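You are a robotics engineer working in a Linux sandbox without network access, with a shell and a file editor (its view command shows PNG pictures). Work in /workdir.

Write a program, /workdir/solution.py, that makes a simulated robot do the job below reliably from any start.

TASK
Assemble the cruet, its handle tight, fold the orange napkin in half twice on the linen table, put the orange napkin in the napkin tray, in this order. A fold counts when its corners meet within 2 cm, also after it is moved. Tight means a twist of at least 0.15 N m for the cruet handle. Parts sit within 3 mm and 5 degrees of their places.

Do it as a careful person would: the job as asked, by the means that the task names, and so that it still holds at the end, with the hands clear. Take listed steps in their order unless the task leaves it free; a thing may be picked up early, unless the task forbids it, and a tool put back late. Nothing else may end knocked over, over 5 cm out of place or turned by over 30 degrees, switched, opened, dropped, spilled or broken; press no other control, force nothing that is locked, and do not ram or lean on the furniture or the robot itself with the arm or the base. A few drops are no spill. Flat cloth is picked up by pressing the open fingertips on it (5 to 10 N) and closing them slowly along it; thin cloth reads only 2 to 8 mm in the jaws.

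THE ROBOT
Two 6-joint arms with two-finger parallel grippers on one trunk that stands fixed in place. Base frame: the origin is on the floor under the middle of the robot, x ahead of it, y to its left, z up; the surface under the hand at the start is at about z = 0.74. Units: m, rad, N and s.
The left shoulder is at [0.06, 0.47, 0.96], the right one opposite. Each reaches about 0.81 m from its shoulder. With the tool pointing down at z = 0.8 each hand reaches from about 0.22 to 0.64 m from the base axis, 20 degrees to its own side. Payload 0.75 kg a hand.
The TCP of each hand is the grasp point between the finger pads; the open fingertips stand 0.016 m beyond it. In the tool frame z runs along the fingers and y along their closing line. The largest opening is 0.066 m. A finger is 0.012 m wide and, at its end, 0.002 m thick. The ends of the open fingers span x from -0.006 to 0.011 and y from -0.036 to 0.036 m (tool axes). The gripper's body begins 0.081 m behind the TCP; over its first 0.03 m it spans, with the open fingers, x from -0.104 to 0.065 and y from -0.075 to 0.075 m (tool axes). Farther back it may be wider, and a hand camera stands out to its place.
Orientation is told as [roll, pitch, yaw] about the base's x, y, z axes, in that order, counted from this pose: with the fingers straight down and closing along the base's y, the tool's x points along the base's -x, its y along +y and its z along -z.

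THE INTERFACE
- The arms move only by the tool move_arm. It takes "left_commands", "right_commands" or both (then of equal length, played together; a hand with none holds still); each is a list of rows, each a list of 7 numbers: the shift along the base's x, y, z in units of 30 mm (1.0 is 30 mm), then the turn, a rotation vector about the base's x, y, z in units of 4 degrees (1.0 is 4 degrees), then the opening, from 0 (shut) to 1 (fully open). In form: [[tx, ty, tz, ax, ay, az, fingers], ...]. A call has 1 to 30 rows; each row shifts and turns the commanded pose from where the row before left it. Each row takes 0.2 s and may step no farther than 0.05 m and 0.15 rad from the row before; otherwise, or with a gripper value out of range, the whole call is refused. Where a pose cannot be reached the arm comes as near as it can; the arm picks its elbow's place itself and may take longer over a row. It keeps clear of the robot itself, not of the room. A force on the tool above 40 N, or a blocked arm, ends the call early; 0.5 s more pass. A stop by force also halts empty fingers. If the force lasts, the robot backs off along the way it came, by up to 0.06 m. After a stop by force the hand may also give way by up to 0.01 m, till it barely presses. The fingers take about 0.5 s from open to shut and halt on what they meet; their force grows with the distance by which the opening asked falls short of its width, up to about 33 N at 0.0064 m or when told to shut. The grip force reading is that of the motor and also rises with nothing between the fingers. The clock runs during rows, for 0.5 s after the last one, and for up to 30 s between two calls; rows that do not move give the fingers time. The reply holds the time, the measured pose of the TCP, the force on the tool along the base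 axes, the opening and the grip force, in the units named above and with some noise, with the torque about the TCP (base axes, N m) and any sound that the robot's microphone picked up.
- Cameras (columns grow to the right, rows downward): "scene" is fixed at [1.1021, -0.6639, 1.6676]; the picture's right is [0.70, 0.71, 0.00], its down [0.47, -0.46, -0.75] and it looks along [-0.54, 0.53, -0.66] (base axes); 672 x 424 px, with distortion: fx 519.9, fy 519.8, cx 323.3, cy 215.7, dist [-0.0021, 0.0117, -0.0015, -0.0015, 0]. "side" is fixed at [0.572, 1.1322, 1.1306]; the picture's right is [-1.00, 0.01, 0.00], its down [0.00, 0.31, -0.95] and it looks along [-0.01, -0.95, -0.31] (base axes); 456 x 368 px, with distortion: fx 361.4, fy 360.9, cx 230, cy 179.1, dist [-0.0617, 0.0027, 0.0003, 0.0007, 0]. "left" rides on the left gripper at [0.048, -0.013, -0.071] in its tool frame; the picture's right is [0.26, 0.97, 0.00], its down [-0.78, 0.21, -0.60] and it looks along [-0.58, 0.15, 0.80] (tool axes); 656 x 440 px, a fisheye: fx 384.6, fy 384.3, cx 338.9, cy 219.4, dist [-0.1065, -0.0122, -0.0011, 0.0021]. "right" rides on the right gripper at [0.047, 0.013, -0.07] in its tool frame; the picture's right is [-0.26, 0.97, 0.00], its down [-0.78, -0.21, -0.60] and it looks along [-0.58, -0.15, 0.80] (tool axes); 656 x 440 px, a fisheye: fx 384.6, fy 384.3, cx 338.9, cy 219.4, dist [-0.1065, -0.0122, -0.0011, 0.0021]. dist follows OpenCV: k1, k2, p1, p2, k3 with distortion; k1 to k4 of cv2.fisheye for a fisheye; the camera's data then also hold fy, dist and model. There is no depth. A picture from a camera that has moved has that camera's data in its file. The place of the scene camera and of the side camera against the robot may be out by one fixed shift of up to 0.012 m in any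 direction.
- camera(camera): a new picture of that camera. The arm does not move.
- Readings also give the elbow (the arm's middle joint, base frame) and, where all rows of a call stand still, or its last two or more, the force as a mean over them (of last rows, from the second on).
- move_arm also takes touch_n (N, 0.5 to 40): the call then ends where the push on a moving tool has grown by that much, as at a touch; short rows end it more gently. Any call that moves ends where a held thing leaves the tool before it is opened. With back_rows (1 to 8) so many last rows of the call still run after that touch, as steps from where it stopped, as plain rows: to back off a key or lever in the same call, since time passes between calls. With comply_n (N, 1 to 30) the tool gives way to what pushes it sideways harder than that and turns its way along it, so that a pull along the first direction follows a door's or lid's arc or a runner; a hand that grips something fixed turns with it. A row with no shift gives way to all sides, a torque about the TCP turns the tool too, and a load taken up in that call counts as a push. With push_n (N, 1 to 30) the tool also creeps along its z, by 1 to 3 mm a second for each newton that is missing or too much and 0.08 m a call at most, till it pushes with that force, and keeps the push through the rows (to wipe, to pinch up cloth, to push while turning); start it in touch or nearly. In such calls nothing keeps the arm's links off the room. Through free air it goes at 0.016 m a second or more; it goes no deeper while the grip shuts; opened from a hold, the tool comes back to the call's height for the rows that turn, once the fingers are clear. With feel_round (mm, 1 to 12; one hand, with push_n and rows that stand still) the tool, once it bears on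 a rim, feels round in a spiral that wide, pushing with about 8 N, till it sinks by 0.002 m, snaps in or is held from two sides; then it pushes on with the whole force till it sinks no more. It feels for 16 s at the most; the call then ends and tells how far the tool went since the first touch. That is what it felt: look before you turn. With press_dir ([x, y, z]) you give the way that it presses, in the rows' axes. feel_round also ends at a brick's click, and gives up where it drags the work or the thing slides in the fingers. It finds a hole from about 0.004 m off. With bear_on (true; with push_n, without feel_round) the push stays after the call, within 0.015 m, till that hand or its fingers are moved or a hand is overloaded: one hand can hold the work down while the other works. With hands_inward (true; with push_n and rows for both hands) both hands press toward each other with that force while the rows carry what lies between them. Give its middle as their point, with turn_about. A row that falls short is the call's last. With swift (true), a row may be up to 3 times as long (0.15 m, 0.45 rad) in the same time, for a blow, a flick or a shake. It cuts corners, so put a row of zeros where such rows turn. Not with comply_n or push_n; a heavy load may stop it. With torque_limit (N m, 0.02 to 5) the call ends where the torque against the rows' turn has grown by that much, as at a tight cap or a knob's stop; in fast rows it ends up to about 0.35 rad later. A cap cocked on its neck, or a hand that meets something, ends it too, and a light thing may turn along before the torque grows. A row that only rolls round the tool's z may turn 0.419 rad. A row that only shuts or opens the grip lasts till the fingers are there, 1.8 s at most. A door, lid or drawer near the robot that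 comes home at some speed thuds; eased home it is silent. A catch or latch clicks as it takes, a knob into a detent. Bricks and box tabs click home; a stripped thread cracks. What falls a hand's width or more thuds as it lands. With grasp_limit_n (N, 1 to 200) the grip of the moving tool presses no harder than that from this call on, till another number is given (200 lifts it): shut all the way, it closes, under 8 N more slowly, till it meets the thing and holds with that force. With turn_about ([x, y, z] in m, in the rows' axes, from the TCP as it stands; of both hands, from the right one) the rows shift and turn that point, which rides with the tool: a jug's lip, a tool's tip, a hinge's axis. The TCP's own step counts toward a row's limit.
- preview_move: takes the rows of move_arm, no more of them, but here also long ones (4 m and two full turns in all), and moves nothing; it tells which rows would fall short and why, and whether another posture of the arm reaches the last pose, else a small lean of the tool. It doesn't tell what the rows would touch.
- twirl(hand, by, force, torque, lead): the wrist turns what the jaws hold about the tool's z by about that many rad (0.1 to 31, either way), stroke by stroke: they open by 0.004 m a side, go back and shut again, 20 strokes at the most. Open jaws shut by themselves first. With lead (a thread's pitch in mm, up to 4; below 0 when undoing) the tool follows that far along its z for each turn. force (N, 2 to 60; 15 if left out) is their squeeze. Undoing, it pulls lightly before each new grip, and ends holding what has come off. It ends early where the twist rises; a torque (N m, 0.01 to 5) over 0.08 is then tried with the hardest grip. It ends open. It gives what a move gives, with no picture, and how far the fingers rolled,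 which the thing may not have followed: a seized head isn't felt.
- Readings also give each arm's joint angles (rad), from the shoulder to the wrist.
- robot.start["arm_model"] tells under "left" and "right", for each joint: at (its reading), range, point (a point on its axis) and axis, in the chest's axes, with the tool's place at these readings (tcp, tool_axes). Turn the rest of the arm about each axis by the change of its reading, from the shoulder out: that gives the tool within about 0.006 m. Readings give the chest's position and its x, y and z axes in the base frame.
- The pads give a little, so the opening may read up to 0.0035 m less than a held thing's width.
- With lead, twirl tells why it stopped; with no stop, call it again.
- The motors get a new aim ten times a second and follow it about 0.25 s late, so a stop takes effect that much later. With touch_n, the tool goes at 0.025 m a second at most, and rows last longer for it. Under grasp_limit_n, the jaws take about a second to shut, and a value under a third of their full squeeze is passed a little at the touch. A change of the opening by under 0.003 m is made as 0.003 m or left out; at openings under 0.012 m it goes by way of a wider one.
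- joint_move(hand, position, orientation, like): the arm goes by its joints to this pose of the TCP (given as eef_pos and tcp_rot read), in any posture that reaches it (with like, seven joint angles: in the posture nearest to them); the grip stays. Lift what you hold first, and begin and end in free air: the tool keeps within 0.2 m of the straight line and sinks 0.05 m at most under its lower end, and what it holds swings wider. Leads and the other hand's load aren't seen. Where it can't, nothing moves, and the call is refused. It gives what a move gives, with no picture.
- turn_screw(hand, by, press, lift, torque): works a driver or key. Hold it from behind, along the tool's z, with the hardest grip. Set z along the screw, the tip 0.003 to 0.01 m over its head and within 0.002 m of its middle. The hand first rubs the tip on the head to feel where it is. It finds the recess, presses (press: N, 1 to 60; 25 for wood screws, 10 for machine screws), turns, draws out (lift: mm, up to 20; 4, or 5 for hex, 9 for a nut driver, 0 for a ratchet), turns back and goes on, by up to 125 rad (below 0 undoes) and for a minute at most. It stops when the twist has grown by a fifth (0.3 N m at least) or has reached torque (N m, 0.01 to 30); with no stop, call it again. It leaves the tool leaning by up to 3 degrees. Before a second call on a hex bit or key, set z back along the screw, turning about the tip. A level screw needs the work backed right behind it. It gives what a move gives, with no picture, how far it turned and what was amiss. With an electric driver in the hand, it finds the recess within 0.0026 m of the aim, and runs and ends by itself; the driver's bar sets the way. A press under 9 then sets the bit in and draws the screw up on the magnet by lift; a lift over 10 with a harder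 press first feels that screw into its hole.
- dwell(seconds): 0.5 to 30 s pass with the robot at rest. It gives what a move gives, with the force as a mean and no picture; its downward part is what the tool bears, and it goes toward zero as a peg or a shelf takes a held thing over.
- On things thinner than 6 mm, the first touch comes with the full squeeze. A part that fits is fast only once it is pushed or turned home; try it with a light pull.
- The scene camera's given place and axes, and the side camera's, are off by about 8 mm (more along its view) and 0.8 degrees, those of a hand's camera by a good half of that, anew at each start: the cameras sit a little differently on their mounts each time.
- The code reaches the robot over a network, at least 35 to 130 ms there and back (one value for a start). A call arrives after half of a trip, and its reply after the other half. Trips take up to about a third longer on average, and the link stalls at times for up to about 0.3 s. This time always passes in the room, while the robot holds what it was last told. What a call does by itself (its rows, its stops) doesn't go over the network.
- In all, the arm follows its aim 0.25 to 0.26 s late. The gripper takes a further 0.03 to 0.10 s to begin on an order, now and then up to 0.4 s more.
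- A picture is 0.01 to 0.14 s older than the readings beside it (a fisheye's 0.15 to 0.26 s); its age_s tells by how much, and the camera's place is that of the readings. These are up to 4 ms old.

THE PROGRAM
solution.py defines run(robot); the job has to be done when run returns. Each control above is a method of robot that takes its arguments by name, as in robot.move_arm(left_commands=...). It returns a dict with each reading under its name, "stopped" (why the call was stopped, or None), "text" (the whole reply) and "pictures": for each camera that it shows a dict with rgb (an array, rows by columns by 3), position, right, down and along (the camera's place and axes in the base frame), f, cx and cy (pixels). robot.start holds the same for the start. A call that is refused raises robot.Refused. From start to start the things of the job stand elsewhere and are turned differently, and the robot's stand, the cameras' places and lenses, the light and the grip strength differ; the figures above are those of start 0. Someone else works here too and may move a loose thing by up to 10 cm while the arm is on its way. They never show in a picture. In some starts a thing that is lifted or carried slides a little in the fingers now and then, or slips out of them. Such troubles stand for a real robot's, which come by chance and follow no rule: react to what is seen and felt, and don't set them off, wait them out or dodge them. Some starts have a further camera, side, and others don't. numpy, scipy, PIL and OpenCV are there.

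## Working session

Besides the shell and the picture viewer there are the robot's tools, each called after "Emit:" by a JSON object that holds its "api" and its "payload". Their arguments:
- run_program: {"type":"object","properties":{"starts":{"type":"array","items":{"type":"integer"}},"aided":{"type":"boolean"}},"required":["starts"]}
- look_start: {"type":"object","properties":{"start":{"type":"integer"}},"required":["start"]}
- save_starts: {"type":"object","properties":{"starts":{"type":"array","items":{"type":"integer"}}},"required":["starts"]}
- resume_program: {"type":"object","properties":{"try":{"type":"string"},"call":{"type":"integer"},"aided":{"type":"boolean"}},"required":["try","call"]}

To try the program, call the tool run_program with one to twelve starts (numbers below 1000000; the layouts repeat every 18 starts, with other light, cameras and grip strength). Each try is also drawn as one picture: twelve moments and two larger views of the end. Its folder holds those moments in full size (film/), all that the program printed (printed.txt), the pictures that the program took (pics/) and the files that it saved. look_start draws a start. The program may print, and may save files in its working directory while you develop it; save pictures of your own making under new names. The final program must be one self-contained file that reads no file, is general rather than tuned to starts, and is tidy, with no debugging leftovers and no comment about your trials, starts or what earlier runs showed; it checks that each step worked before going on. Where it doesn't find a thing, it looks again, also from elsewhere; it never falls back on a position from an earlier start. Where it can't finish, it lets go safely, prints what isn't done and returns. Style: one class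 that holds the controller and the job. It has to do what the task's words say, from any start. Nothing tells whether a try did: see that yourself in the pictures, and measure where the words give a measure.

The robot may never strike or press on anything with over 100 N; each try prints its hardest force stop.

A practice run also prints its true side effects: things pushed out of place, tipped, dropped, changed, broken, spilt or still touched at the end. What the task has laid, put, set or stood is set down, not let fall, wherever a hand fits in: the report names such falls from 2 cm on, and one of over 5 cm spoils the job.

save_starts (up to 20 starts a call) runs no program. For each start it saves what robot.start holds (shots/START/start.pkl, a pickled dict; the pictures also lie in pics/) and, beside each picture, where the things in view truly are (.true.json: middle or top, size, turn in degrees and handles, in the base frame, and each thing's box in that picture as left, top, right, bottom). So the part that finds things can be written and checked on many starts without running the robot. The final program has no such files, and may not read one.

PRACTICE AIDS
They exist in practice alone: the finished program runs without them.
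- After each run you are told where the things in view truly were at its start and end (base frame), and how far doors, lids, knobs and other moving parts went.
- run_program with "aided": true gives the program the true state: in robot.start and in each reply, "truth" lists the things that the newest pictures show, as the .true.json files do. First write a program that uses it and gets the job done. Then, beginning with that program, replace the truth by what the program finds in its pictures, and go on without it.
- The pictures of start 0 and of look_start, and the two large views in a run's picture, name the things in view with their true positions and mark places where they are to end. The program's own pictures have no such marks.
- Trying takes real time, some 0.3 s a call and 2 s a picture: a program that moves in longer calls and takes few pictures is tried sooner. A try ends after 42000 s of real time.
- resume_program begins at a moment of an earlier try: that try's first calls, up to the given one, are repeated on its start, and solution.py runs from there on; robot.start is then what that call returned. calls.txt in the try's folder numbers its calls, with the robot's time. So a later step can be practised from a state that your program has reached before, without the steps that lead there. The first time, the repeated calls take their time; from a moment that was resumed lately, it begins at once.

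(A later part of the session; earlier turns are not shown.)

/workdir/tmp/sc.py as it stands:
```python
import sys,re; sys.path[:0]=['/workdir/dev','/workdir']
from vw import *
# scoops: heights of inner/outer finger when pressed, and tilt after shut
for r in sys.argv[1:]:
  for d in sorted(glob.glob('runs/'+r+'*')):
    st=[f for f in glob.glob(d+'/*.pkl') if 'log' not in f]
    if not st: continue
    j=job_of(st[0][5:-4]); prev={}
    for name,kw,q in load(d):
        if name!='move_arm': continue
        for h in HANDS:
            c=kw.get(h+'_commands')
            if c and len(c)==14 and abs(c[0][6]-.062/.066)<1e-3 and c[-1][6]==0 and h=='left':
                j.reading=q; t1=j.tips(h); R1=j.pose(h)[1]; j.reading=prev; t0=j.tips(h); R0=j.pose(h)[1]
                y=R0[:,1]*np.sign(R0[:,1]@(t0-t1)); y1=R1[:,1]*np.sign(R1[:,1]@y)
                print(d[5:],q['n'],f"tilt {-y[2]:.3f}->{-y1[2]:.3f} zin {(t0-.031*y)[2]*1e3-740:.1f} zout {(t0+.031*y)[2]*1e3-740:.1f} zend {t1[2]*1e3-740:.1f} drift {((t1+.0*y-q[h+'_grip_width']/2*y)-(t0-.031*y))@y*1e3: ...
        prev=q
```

View /workdir/tmp/m.png

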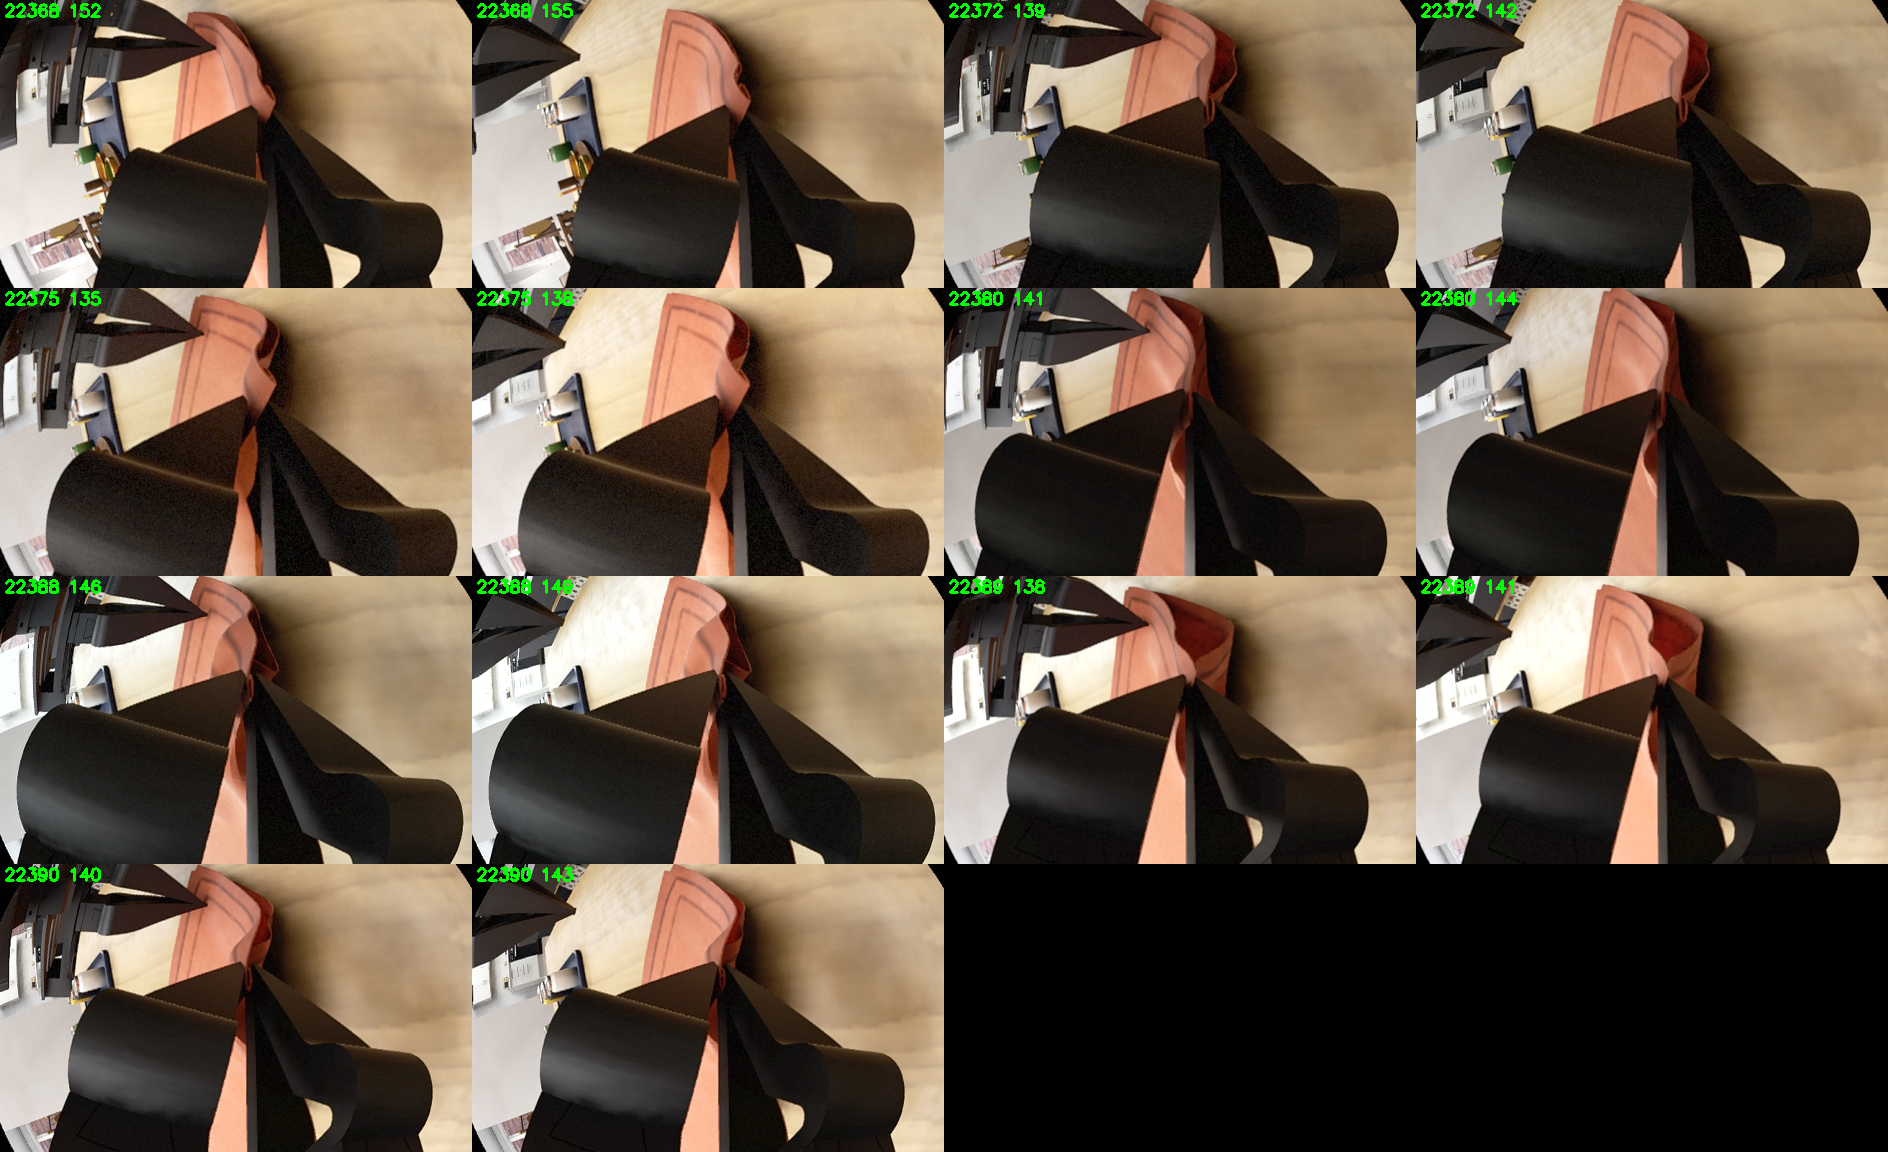

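```bash
cd /workdir && ls && cat src/70_napkin.py
```

```text
__pycache__
build.sh
dev
job.py
mont.py
pics
rep.sh
runs
shots
solution.py
src
start0
tmp

    # ---- Taking hold of cloth ----

    def press(self, hand, pose):
        """Go down from a pose until the fingertips press with about 7 N; returns the place that they are kept from."""
        self.settle(hand, pose, TIPS, 0.0015)
        level, depth = self.tips(hand)[2], 0.012
        for _ in range(4):
            self.lower(hand, depth, step=0.004)
            level -= depth
            depth = 0.0045 - (self.tips(hand)[2] - level)
            if depth < 0.0008:
                break
        return at_height(self.tips(hand), level)

    def outward(self, hand, place):
        return bearing(heading(place - self.arms[hand].true.points[0]))

    def shut(self, hand, poses, openings):
        """Shut the fingers slowly on the napkin while the hand goes through poses."""
        self.taken[hand] = poses[-1]
        if self.follow({hand: poses}, rest=5, openings=openings):
            self.set_opening([hand], 0, rows=6)
            self.reset_aim(hand)

    def pinch(self, hand, poses, openings, give=0.0):
        """Press the fingertips down from the first pose and shut them slowly, along the others."""
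        (place, tool), self.arms[hand].opening = poses[0], openings[0]
        self.move({hand: (place + 0.06 * UP, tool)})
        self.check_unmoved([hand])
        self.move({hand: (place + 0.005 * UP, tool)}, step=0.02)
        shift = self.press(hand, poses[0]) - place - tool @ TIPS + give - 0.003 * self.outward(hand, place)
        self.shut(hand, [(place + shift, tool) for place, tool in poses], openings)
        self.check_hold([hand])

    def nip(self, hand, spot, yaw):
        """Pinch up a pleat that runs along yaw."""
        self.pinch(hand, [self.tips_at(hand, spot + 0.009 * UP, pointing_down(yaw))] * 7, np.linspace(0.044, 0, 7))

    def scoop(self, hand, spot, yaw, tilts):
        """Take up an edge on the left of yaw: one finger rests on a spot while the other sweeps the edge up to it."""
        openings = np.linspace(0.064, 0, 9)
        poses = [self.tips_at(hand, off(Record(origin=spot, yaw=yaw), 0, opening / 2, 0.01),
                              turn(-tilt * bearing(yaw)) @ pointing_down(yaw))
                 for opening, tilt in zip(openings, np.linspace(*tilts, 9))]
        self.pinch(hand, poses, openings, 0.003 * bearing(yaw - np.pi / 2))

    def spade_pose(self, hand, corner, style, ahead, aside, height=0.006, progress=1.0, swivel=0.0):
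        """The pose with one finger slanting above the other, the lower one's tip ahead and inboard of a corner."""
        side, (slant, roll) = SIDE[hand], [np.interp(progress, (0, 1), angles) for angles in (style.slants, style.rolls)]
        tool = pitched(hand, corner.yaw - side * (slant + swivel), style.pitch - swivel / 8, 0.0, style.spin - side * roll)
        tips = off(corner, ahead, -side * aside, height) + (style.opening / 2 + 0.002) * upper_side(tool)
        return tips - tool @ TIPS, tool

    def slip_under(self, hand, corner, style, entry):
        """Slip the lower finger under a raised edge, so far from its corner, and slide it to where it is to grip."""
        self.arms[hand].opening = style.opening
        goals = [{hand: self.spade_pose(hand, corner, style, *point)} for point in (
            (-0.02, entry - 0.008, 0.035, 0), (-0.022, entry, style.height, 0), (0.018, entry, style.height, 0),
            (0.018, max(entry - 0.04, style.grip[1]), 0.006, 0.67), style.grip)]
        self.move(*goals[:2])
        self.move(*goals[2:], step=0.01)

    def margin(self, hand, corner, style):
        """How far the cloth reaches outward from the lower finger; somewhat too far if its edge is out of sight."""
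        (ahead, aside), outward = style.grip, np.arange(0, 0.045, 0.001)
        line = np.array([[off(corner, ahead + 0.01, SIDE[hand] * (out - aside), 0.007) for out in outward]])
        votes = cloth_votes(self.look(hand), line)[0]
        return outward[votes > 0].max(initial=0 if (votes < 0).any() else aside + 0.009)

    def grip_corner(self, hand, corner, style):
        """Shift along the edge that lies on the lower finger until its corner is where it should be, and grip."""
        for _ in range(5):
            excess = self.margin(hand, corner, style) - style.grip[1]
            shift = 0.0 if -0.0125 < excess < 0.0055 else excess
            if shift:
                corner.origin = off(corner, 0, SIDE[hand] * shift)
                self.move({hand: self.spade_pose(hand, corner, style, *style.grip)}, step=0.005)
            if shift <= 0:
                break
        self.grips[hand] = Record(margin=style.grip[1] + excess - shift, spin=style.spin)
        self.shut_on_lower_finger(hand, corner, style)

    def shut_on_lower_finger(self, hand, corner, style):
        place, tool = self.spade_pose(hand, corner, style, *style.grip, swivel=style.swivel)
        if style.swivel:
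            self.move({hand: (place, tool)}, step=0.01)
        openings = np.linspace(style.opening, 0, 7)
        self.shut(hand, [(place + (opening - style.opening) / 2 * upper_side(tool), tool) for opening in openings], openings)

    def hover(self, hand, corner, style, height):
        spot = off(corner, 0, SIDE[hand] * (height - 0.05), height)
        self.move({hand: self.holding(hand, spot, pitched(hand, corner.yaw, 0.15, style.lean, style.spin))}, step=0.035)

    def find_corner(self, hand, corner, style):
        """The place of a corner, seen from close above."""
        side, self.arms[hand].opening = SIDE[hand], OPENING
        self.hover(hand, corner, style, 0.06)
        seen = fit_edges([self.look(hand)], corner, [(0.06, 0), (0, 0), (0, -0.04 * side)][::side], 0.05, 0.5)
        if not seen:
            raise Missed("a corner of the napkin is not where it should be")
        return seen.origin

    def take_corner(self, hand, corner, style, raised_points):
        """Grip a corner flat, by way of the point of its hem that the other hand raises for each try."""
        for closeness, raised in zip((1.0, 0.85), raised_points):
            place = self.find_corner(hand, corner, style)
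            corner = Record(origin=place, yaw=heading(raised - place) + SIDE[hand] * np.pi / 2)
            self.check_hold(set(HANDS) - {hand})
            self.slip_under(hand, corner, style, norm((raised - place)[:2]) - closeness * style.gap)
            self.grip_corner(hand, corner, style)
            if self.holds_cloth(hand):
                return corner
            self.lift_off([hand])
        raise Missed("a corner of the napkin could not be gripped")

    def holding(self, hand, spot, tool, way=None):
        """The pose with the fingertips at a spot, leaning that way, or from the shoulder, as far as it takes to reach."""
        axis = np.cross(self.outward(hand, spot) if way is None else way, UP)
        poses = [(spot - leaning @ TIPS, leaning) for leaning in (turn(lean * axis) @ tool for lean in np.arange(0, 1.1, 0.03))]
        return next((pose for pose in poses if self.reaches(hand, pose)), poses[-1])

    def holds_cloth(self, hand):
        return 0.0008 < self.width(hand) < 0.014

    def check_hold(self, hands):
        if not all(map(self.holds_cloth, hands)):
            raise Missed("the napkin is not in the fingers")

    def drop_flaps(self, poses, way, width):
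        """Open the hands with the fingers on the cloth's side at rest, so that the held corners fall flat that way."""
        openings = np.linspace(0, width, 5)
        paths = {}
        for hand, (place, tool) in poses.items():
            aside = at_height(tool[:, 1] * np.sign(tool[:, 1] @ way), abs(tool[2, 1]))
            paths[hand] = [self.holding(hand, place + tool @ TIPS + opening / 2 * aside, tool) for opening in openings]
        self.follow(paths, rest=3, openings=openings)
        self.lift_off(poses, 0.004 * way)

    def lift_off(self, hands, shift=0.0):
        self.move(*[{hand: self.holding(hand, self.tips(hand) + shift + rise * UP, self.pose(hand)[1]) for hand in hands}
                    for rise in (0.005, 0.08)], step=0.015)

    def let_go(self, hands):
        self.set_opening(hands, 0.06)
        self.lift_off(hands)

    def set_down(self):
        """Take what the hands hold of the napkin back to where they took it, let it go and draw the hands out."""
        poses = {hand: (place + 0.025 * UP, tool) for hand, (place, tool) in self.taken.items()
                 if self.arms[hand].opening == 0 and self.holds_cloth(hand)}
        for hand in set(HANDS) - set(poses):
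            self.draw_out(hand)
        if poses:
            self.move(poses, step=0.015)
            self.set_opening(poses, 0.055)
        for hand in poses:
            self.draw_out(hand)

    def draw_out(self, hand):
        self.lift_off([hand], -0.045 * at_height(self.pose(hand)[1][:, 2], 0))

    # ---- Folding the napkin ----

    def slide_napkin(self, hem):
        """Draw the open napkin by its leading half until its near hem lies where both hands can slip under it."""
        def at(hand, frame, height):
            spot = off(frame, 0.255 if shift[0] > -0.015 else 0.06, 0.135 * SIDE[hand], height)
            return self.tips_at(hand, spot, pointing_down(heading(self.outward(hand, spot))))

        shift, spin = OPEN_HEM.origin - hem.origin, OPEN_HEM.yaw - hem.yaw
        self.set_opening(HANDS, 0.015, rows=1)
        self.move({hand: at(hand, hem, 0.07) for hand in HANDS})
        self.check_unmoved(HANDS)
        self.move({hand: at(hand, hem, 0.02) for hand in HANDS})
        frames = [Record(origin=hem.origin + t * shift, yaw=hem.yaw + t * spin) for t in np.linspace(0, 1, 20)]
        levels = {hand: self.press(hand, at(hand, hem, 0.01))[2] - TABLE_Z for hand in HANDS}
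        self.follow({hand: [at(hand, frame, levels[hand]) for frame in frames] for hand in HANDS}, push_n=4)
        self.lift_off(HANDS)

    def take_hem(self, hem):
        """Take the near hem by its corners: each hand in turn raises it for the other."""
        self.nip("left", off(hem, 0.012), hem.yaw)
        tool = turn(-0.65 * bearing(hem.yaw)) @ pointing_down(hem.yaw - 0.25)
        self.move({"left": self.holding("left", off(hem, 0.02, 0, 0.06), tool)}, step=0.015)
        corner = Record(origin=off(hem, -0.015, -0.135), yaw=hem.yaw - 0.1)
        self.take_corner("right", corner, UNDER_PLEAT, repeat(off(hem, 0.008)))
        self.let_go(["left"])
        corner = Record(origin=off(hem, -0.035, 0.12), yaw=hem.yaw + 0.14)
        self.hover("left", corner, UNDER_CORNER, 0.1)
        self.take_corner("left", corner, UNDER_CORNER, self.raise_corner(hem))

    def raise_corner(self, hem):
        """Hold the right corner up so that the hem hangs taut from it, farther out each time."""
        for aside in (0.147, 0.175):
            spot = off(hem, 0.04, self.grips["right"].margin - aside, 0.16)
            self.move({"right": self.holding("right", spot, pitched("right", 0.3, -0.1, 0.3))})
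            yield spot - 0.022 * bearing(hem.yaw)

    def off_centre(self):
        """How far left of the held hem's middle the middle between the hands is."""
        return (self.grips["right"].margin - self.grips["left"].margin) / 2

    def hem_poses(self, hem, ahead, height, pitch=0.0, lean=0.28):
        """Poses that hold the hem by its corners, ahead of the line on which it is to lie."""
        return {hand: self.holding(hand, off(hem, ahead, self.off_centre() + SIDE[hand] * self.span / 2, height),
                                   pitched(hand, hem.yaw, pitch, lean, grip.spin), bearing(hem.yaw) if pitch < 0 else None)
                for hand, grip in self.grips.items()}

    def lower_hem(self, hem, by_corners=True):
        """The hem that lies on the table under the hands, found by its corners or else by its line alone."""
        views = [self.look(camera) for camera in ("scene", *HANDS)]
        if by_corners:
            return fit_edges(views, hem, [(0.04, HALF), (0, HALF), (0, -HALF), (0.04, -HALF)], 0.03, 0.12) or hem
        line = fit_edges(views, hem, [(0, HALF - 0.02), (0, 0.02 - HALF)], 0.03, 0.08) or hem
        return Record(origin=off(hem, (line.origin - hem.origin) @ bearing(line.yaw)), yaw=line.yaw)

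    def stretch(self, hem, length, *point):
        """Part the hands until the edge between them holds them back."""
        for self.span in length - sum(grip.margin for grip in self.grips.values()) + np.arange(-0.012, 0.05, 0.007):
            self.move(self.hem_poses(hem, *point), step=0.018, rest=2)
            lag = self.span - norm(self.tips("left") - self.tips("right"))
            if lag > 0.005:
                break
        self.span -= lag - 0.002
        self.check_hold(HANDS)

    def hang(self):
        """Lift the napkin over the place where it is to lie."""
        self.stretch(OPEN_HEM, 2 * HALF, 0.05, 0.13)
        self.move(self.hem_poses(OPEN_HEM, 0.09, 0.35), self.hem_poses(FOLDED_HEM, -0.02, 0.35), step=0.02, rest=10)

    def lay_leg(self, hem, leg):
        """Lead the held hem along a leg that is aimed at the lower hem; returns the last poses."""
        aim = Record(origin=off(hem, *HEM_AIM[:2]), yaw=hem.yaw + HEM_AIM[2])
        path = [self.hem_poses(aim, *point) for point in leg]
        self.move(*path, step=0.012)
        self.check_hold(HANDS)
        return path[-1]

    def lay_folded(self):
        """Lay the lower half of the hanging napkin down and bring the upper half back, anew if that drags it along."""
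        hem = Record(origin=off(FOLDED_HEM, 0.003, -0.008), yaw=FOLDED_HEM.yaw + 0.015)
        self.lay_leg(hem, LAYING_OUT)
        hem = self.lower_hem(hem, by_corners=False)
        for leg in (LAYING_BACK, LAYING_ANEW, LAYING_ANEW):
            self.lay_leg(hem, leg)
            before = self.lower_hem(hem)
            poses = self.lay_leg(before, LAYING_DOWN)
            limit = Record(origin=off(before, -0.014), yaw=before.yaw)
            hem = self.lower_hem(limit)
            if all((off(hem, 0, left) - limit.origin) @ bearing(limit.yaw) > -0.001 for left in (-HALF, HALF)):
                break
        self.drop_flaps(poses, -bearing(before.yaw), 0.04)

    def take_pair(self, fold, pair):
        """The left hand scoops up the fold and raises the strip's end for the right to grip its two open corners."""
        fold.origin = self.find_corner("left", fold, UNDER_PAIR)
        self.scoop("left", off(fold, 0.017, -0.034), fold.yaw, next(self.bites))
        top, tool = off(fold, 0.023, -0.05, 0.058), turn(-0.8 * bearing(fold.yaw)) @ pointing_down(fold.yaw)
        self.move({"left": self.holding("left", top, tool)}, step=0.015)
        self.check_lifted("left", off(fold, 0.012, -0.04), off(fold, 0.012, -0.075))
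        pair.origin = self.take_corner("right", pair, UNDER_FOLD, repeat(top - 0.02 * bearing(fold.yaw))).origin

    def take_fold(self, fold, pair):
        """The left hand lets the fold go and grips its corner flat, by way of the hem that the right now raises."""
        tool = pitched("right", pair.yaw + UNDER_FOLD.slants[1] + UNDER_FOLD.swivel, 0.7, 0.0, -0.1)
        poses = {"left": self.holding("left", off(fold, 0.015, -0.055, 0.04), self.pose("left")[1])}
        self.move({"right": self.holding("right", off(pair, *UNDER_FOLD.grip, 0.02), tool), **poses}, step=0.01)
        self.drop_flaps(poses, bearing(fold.yaw + np.pi / 2), 0.05)
        fold = Record(origin=off(fold, -0.015, -0.01), yaw=fold.yaw)
        self.hover("left", fold, UNDER_PAIR, 0.08)
        self.move({"right": self.holding("right", off(pair, 0.024, 0.046, 0.06), tool)}, step=0.01)
        self.check_lifted("right", off(pair, 0.025, 0.015), off(pair, 0.025, 0.045))
        self.take_corner("left", fold, UNDER_PAIR, repeat(off(pair, 0.004, 0.046)))

    def far_end(self, end, radius):
        """The strip's end that lies on the table, found by its two free corners."""
        half = STRIP / 2
        views, pair = [self.look(camera) for camera in ("scene", *HANDS)], Record(origin=off(end, 0, -half), yaw=end.yaw)
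        pair = fit_edges(views, pair, [(-0.08, 0), (0, 0), (0, 0.16)], radius, 4 * radius) or pair
        return Record(origin=off(pair, END_AIM[0], END_AIM[1] - self.span / 2), yaw=pair.yaw + 0.01)

    def flip_end(self):
        """Draw the strip within reach by its near end and turn that end over onto the far one."""
        end = FAR_END
        self.stretch(end, STRIP, -0.17, 0.09, 0.2, 0.42)
        if self.span > STRIP - 0.022:
            raise Missed("the napkin's layers have parted")
        for leg, radius in zip(FLIPPING, (0.0, 0.07, 0.03)):
            self.check_hold(HANDS)
            end = self.far_end(end, radius) if radius else end
            self.move(*[self.hem_poses(end, *point, 0.42) for point in leg], step=0.012)
        self.drop_flaps(self.hem_poses(end, *FLIPPING[-1][-1], 0.42), bearing(end.yaw), 0.04)

    def near_hem(self):
        napkin = self.find_napkin(SPREAD)
        return Record(origin=napkin.corners[:2].mean(0), yaw=heading(napkin.corners[0] - napkin.corners[1]) - np.pi / 2)

    def first_fold(self):
        hem = self.near_hem()
        for slack in (0.015, 0.03):
            if norm(hem.origin - OPEN_HEM.origin) > slack or abs(hem.yaw - OPEN_HEM.yaw) > 3.5 * slack:
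                self.slide_napkin(hem)
                hem = self.near_hem()
        self.take_hem(hem)
        self.hang()
        self.lay_folded()
        self.find_napkin(HALVED)

    def second_fold(self):
        strip = self.find_napkin(HALVED)
        fold, pair = [Record(origin=corner, yaw=strip.yaw) for corner in strip.corners[:2]]
        self.take_pair(fold, pair)
        self.take_fold(fold, pair)
        self.flip_end()
        self.find_napkin(QUARTERED)

    # ---- Putting the napkin away ----

    def take_side(self, square):
        """Grip all layers flat at the middle of the first fold, which the right hand raises by the second."""
        spine = Record(origin=square.corners[0], yaw=square.yaw)
        side = Record(origin=off(spine, HALF), yaw=spine.yaw - np.pi / 2)
        self.scoop("right", off(spine, 0.045, -0.028), spine.yaw + np.pi / 2, (0.04, 0.08))
        self.move({"right": self.holding("right", off(spine, 0.04, -0.035, 0.055), pitched("right", spine.yaw, 0.55, 0.4))}, step=0.01)
        self.move({"left": self.spade_pose("left", side, UNDER_SIDE, -0.08, 0.06, 0.12)}, step=0.035)
        self.slip_under("left", side, UNDER_SIDE, 0.105)
        self.move({"right": self.holding("right", off(spine, 0.04, -0.035, 0.02), pitched("right", spine.yaw, 0.55, 0.4))}, step=0.01)
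        self.shut_on_lower_finger("left", side, UNDER_SIDE)
        self.check_hold(["left"])
        self.drop_flaps({"right": self.pose("right")}, -bearing(spine.yaw), 0.05)
        self.move({"right": self.holding("right", off(spine, 0, -0.25, 0.22), pointing_down(0.9))}, step=0.04)
        return side

    def lay_in_tray(self, side, tray):
        """Draw the folded napkin over the tray's rim and lay it down on the floor of the tray."""
        def at(spot, yaw, pitch):
            return {"left": self.holding("left", spot, pitched("left", yaw, pitch, 0.0, UNDER_SIDE.spin))}

        path = [at(off(tray, ahead, 0, height), tray.yaw - np.pi, pitch) for ahead, height, pitch in CARRYING]
        self.move(at(self.tips("left") + 0.03 * UP, side.yaw, 0.7), *path, step=0.012)
        self.drop_flaps(path[-1], bearing(tray.yaw), 0.03)

    def put_away(self):
        tray = self.find_tray()
        side = self.take_side(self.find_napkin(QUARTERED))
        again = square_rim([self.look("scene")], tray.origin)
        if again and again.merit > SURE and norm(again.origin - tray.origin) > 0.025:
            tray = again
        self.lay_in_tray(side, tray)
        inside = (self.find_napkin(QUARTERED).points - tray.origin) @ turn(UP * tray.yaw)[:, :2]
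        if np.mean(np.abs(inside).max(1) < RIM / 2) < 0.95:
            raise Unfinished("the napkin is not within the tray's rim")
```

```bash
cd /workdir && cat tmp/x12.py | tail -120; cat build.sh; cat dev/n4.py
```

```text
import sys; sys.path[:0]=['/workdir/dev']
from sc import *
class Z(Y):
    P=(.034,.048,(.012,.05),0)
    def take_pair(j, fold, pair):
        j.f2=fold; fold.origin = j.find_corner("left", fold, UNDER_PAIR); j.S('flat')
        j.arms['right'].opening=0; tool=pitched('right',pair.yaw,.15,.3)
        j.move(*[{'right':j.holding('right',off(pair,.022,.02,h),tool)} for h in (.06,.012)],step=.035)
        j.press('right',j.holding('right',off(pair,.022,.02,.01),tool))
        D=j.bite(fold); j.S('shut'); j.pin=i(rel(fold,j.tips('left'))[1])
        top, tool = off(fold, 0.023, -.052, 0.057), turn(-0.8 * bearing(fold.yaw)) @ pointing_down(fold.yaw)
        j.move({"left": j.holding("left", top, tool)}, step=0.015)
        j.check_lifted("left", off(fold, 0.012, -.04), off(fold, 0.012, -.075)); j.lift_off(['right'])
        pair.origin = j.take_corner("right", pair, UNDER_FOLD, repeat(top - 0.02 * bearing(fold.yaw))).origin
    def slip_under(j,hand,corner,style,entry):
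        if style is not UNDER_FOLD: return N4.slip_under(j,hand,corner,style,entry)
        j.arms[hand].opening = style.opening; fold=j.f2
        goals = [{hand: j.spade_pose(hand, corner, style, *point)} for point in (
            (-0.02, entry - 0.008, 0.035, 0), (-0.022, entry, style.height, 0), (0.018, entry, style.height, 0),
            (0.018, max(entry - 0.04, style.grip[1]), 0.006, 0.67), style.grip)]
        j.move(*goals[:2]); j.move(goals[2],step=.01); j.S('in')
        tool=j.pose('left')[1]; poses={'left':j.holding('left',off(fold,.02,-.042,.036),tool)}
        j.move(poses,step=.012); job.Job.drop_flaps(j,poses,bearing(fold.yaw+np.pi/2),.04); j.S('free')
        tool=turn(-0.5 * bearing(fold.yaw)) @ pointing_down(fold.yaw); j.arms['left'].opening=0
        j.move({'left':j.holding('left',off(fold,.017,-.02,.06),tool)}); j.pics('left')
        j.move(*[{'left':j.holding('left',off(fold,*p),tool)} for p in ((.02,-.026,.03),(.02,-.03,.003))],step=.012); F=j.reading['left_wrist_force'][2]
        j.lower('left',.006,step=.004); j.S('mid')
        print('%%',j.robot.n,j.pin,'F',F,j.reading['left_wrist_force'][2])
        j.move(*goals[3:], step=0.01)
def run(robot):
    j=Z(robot)
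    try: j.run()
    except Stop: pass
#!/bin/bash
cd /workdir; cat src/*.py > job.py; python3 -c "import ast;ast.parse(open('job.py').read())"
python3 dev/lint.py
"""tracing on top of the napkin pipeline"""
from tr import *
import os,job
del Exp.tips
def variant():
    n=int(open('/workdir/tmp/variant').read()); open('/workdir/tmp/variant','w').write(str(n+1)); return n
def i(v): return str(np.round(np.array(v)*1e3).astype(int).tolist()).replace(', ',',')
def rel(f,p): return (p-at_height(f.origin,0))@turn(UP*f.yaw)
_fit=job.fit_edges
class N4(Trace):
    grips={}; stage=0; limit=.035; busy=('orange napkin',)
    def __init__(j,robot,state=None):
        super().__init__(robot,state); j.bites=cycle(BITES)
        for h in HANDS: j.arms[h].ranges=np.array([[-3.054,3.054],[-1.815,1.2217],[.035,3.107],[-3.054,3.054],[-1.83,2.199],[-3.054,3.054]])
        def fit(views,frame,path,*a):
            r=_fit(views,frame,path,*a); C=j.T(False)[0]
            if not r: print(f'[{j.robot.n}] NO FIT',i(rel(frame,C))); return r
            K=np.array(path)[1:-1]; Q=rel(r,C)
            print(f'[{j.robot.n}] fit {r.merit:.2f} moved',i(rel(frame,r.origin)[:2]),i(r.yaw-frame.yaw),'true',*[f'{k}'+i(Q[k,:2]-p) for p in K for k in range(4) if norm(Q[k]-[*p,0])<.03]); j.frame=r
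            return r
        job.fit_edges=fit
    def watch(j):
        j.busy=tuple(set(j.busy)|{'orange napkin'}); super().watch()
    def T(j,new=True):
        if new: j.robot.camera(camera='scene')
        t=j.robot.true('orange napkin')
        return (np.array(t['own_corners'])-UP*.74,t['top_z']-.74) if t else (np.zeros((4,3)),0)
    def W(j): return 'w'+i([j.width(h)*10 for h in HANDS])
    def state(j,l,yaw=None,new=True):
        C,top=j.T(new); M=turn(UP*(j.frame.yaw if yaw is None else yaw))[:,:2]
        pairs=((0,3),(1,2)) if j.stage<2 else ((3,2),(0,2),(1,2),(0,3),(0,1),(3,1)); g=max(norm(C[a]-C[b]) for a,b in pairs)
        print(f'[{j.robot.n}] ##',l,*[f'{a}-{b}'+i((C[a]-C[b])@M) for a,b in pairs[:3]],'z',i(C[:,2]),'gap',i(g),'top',i(top))
        return g
    def C(j,l,*cams):
        j.pics(*cams); C,top=j.T(); print(f'[{j.robot.n}]',l,i(C),j.W(),*[h[0]+i(j.tips(h)-UP*.74) for h in HANDS]); return C+UP*.74
    def held_at(j,hand,new=False):
        C=j.T(new)[0]+UP*.74; return hand[0]+' '+' '.join(f'{k}'+i((C[k]-j.tips(hand))@j.pose(hand)[1]) for k in range(4) if norm(C[k]-j.tips(hand))<.07 and C[k,2]>.746)
    def find_napkin(j,*a,**k):
        n=super().find_napkin(*a,**k); C=j.T(False)[0]
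        print(f'[{j.robot.n}] found',i(n.corners[:,:2]),'size',i(n.size),'yaw',round(n.yaw,2),'fill',round(n.area/n.size.prod(),2),'err',i([e for e in (norm((C-c)[:,:2]).min() for c in n.corners) if e<.06])); return n
    def find_tray(j):
        t=super().find_tray(); T=j.robot.true('napkin tray'); print(f'[{j.robot.n}] tray',round(t.merit,2),i(t.origin),round(np.degrees(t.yaw)),T and (i(T['centre']),T['yaw'])); return t
    def shut_on_lower_finger(j,h,corner,style):
        C=j.T(False)[0]; Q=rel(corner,C)
        print(f'[{j.robot.n}] margin',i(j.grips[h].margin),'moved',i(rel(corner,j.frame.origin)[1]),'tip',i(rel(corner,j.tips(h)-UP*.74-(j.width(h)/2+.002)*upper_side(j.pose(h)[1]))),*[f'{k}'+i(Q[k]) for k in range(4) if norm(Q[k])<.07]); return super().shut_on_lower_finger(h,corner,style)
    def shut(j,h,*a):
        super().shut(h,*a); print(f'[{j.robot.n}] shut',j.W(),j.held_at(h,True))
    def set_down(j):
        print(f'[{j.robot.n}] FAIL set_down',sys.exc_info()[1]); super().set_down()
    def check_unmoved(j,hands):
        P=j.napkin.points[None,::5]; V=[]; look=j.look; j.look=lambda c:V.append(look(c)) or V[-1]
        try: super().check_unmoved(hands)
        finally: del j.look; v=sum(cloth_votes(x,P)/norm(P-x.place) for x in V); print(f'[{j.robot.n}] unmoved {np.mean(v<0):.3f} {np.mean(v>0):.2f}')
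    def first_fold(j): j.save('cruet'); super().first_fold()
    def take_fold(j,*a):
        j.args=a; j.save('pair'); j.S('pair'); super().take_fold(*a); j.S('both')
    def take_pair(j,fold,pair): j.f2=fold; super().take_pair(fold,pair)
    def S(j,l): C,top=j.T(); print(f'[{j.robot.n}] @',l,j.W(),i(rel(j.f2,C)[[0,3]]-[0,-.177,0]),i(top))
    def take_corner(j,hand,corner,style,*a):
        if style is job.UNDER_FOLD: j.S('lift'); j.pics('left')
        return super().take_corner(hand,corner,style,*a)
    def take_hem(j,hem):
        j.hem=hem; j.save('take'); return super().take_hem(hem)
    def hang(j):
        j.save('two'); super().hang(); print('span',i(j.span),j.W(),j.held_at('left',True),j.held_at('right')); j.save('hang')
    def drop_flaps(j,poses,*a):
        j.T(); print(f'[{j.robot.n}] drop',j.W(),*[j.held_at(h)+' at'+i(rel(j.frame,j.tips(h))-UP*.74) for h in poses],i(rel(j.frame,j.T(False)[0])[1:3]) if j.stage==1 else ''); super().drop_flaps(poses,*a)
    def lay_folded(j,*a):
        r=super().lay_folded(*a); j.stage=1; j.state('fold1'); j.save('fold1'); return r
    def lay_leg(j,hem,leg):
        j.leg=leg
        if leg is job.LAYING_ANEW: print(f'[{j.robot.n}] FAIL anew',i(rel(j.frame,j.T(False)[0])))
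        return super().lay_leg(hem,leg)
    def lower_hem(j,*a,**k):
        V=[]; look=j.look; j.look=lambda c:V.append(look(c)) or V[-1]
        try: h=super().lower_hem(*a,**k)
        finally: del j.look
        A=np.arange(.13,.23,.001)
        if j.leg is job.LAYING_DOWN: print('   ## creep',i(rel(a[0],np.array([off(h,0,y) for y in (HALF,-HALF)]))[:,0]-.014),'fold at',i([A[cloth_votes(v,np.array([[off(h,x,y,.004) for x in A]]))[0]>0].max(initial=0) for v,y in zip(V[1:],(.15,-.15))]),'tips',*[i(rel(h,j.tips(x))[:2]) for x in HANDS])
        return h
    def flip_end(j,*a):
        j.args=a; j.save('held2'); r=super().flip_end(*a); j.stage=2; j.state(f'fold2 span {j.span:.3f}'); j.save('fold2'); return r
    def top_view(j):
        c=j.robot.true('orange napkin')['centre']; j.set_opening(HANDS,.066,1)
        j.move({'left':j.holding('left',np.array([c[0]-.06,c[1]+.07,.92]),pointing_down(-.9)),'right':j.holding('right',np.array([.3,-.24,.97]),pointing_down(.9))},step=.04); j.pics('left'); print('TOP',j.robot.n)
    def scoop(j,*a):
        super().scoop(*a)
        if j.stage==2: j.state('held3',new=False)
        else: j.S('shut')
    def lay_in_tray(j,*a):
        j.state('held4'); j.args=a; j.save('held4')
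        super().lay_in_tray(*a); j.move({'left':viewpoint(at_height(a[1].origin,TABLE_Z),.2,0,.06)}); j.pics('left'); j.state('tray',0); print(j.robot.true('napkin tray')['centre'],i(np.array(j.robot.true('orange napkin')['corners'])-a[1].origin))
    def fresh(j,n):
        j.robot.n=n; j.reading=j.robot.start
        for h in HANDS: j.arms[h].opening=j.width(h); j.reset_aim(h)
        return j
```

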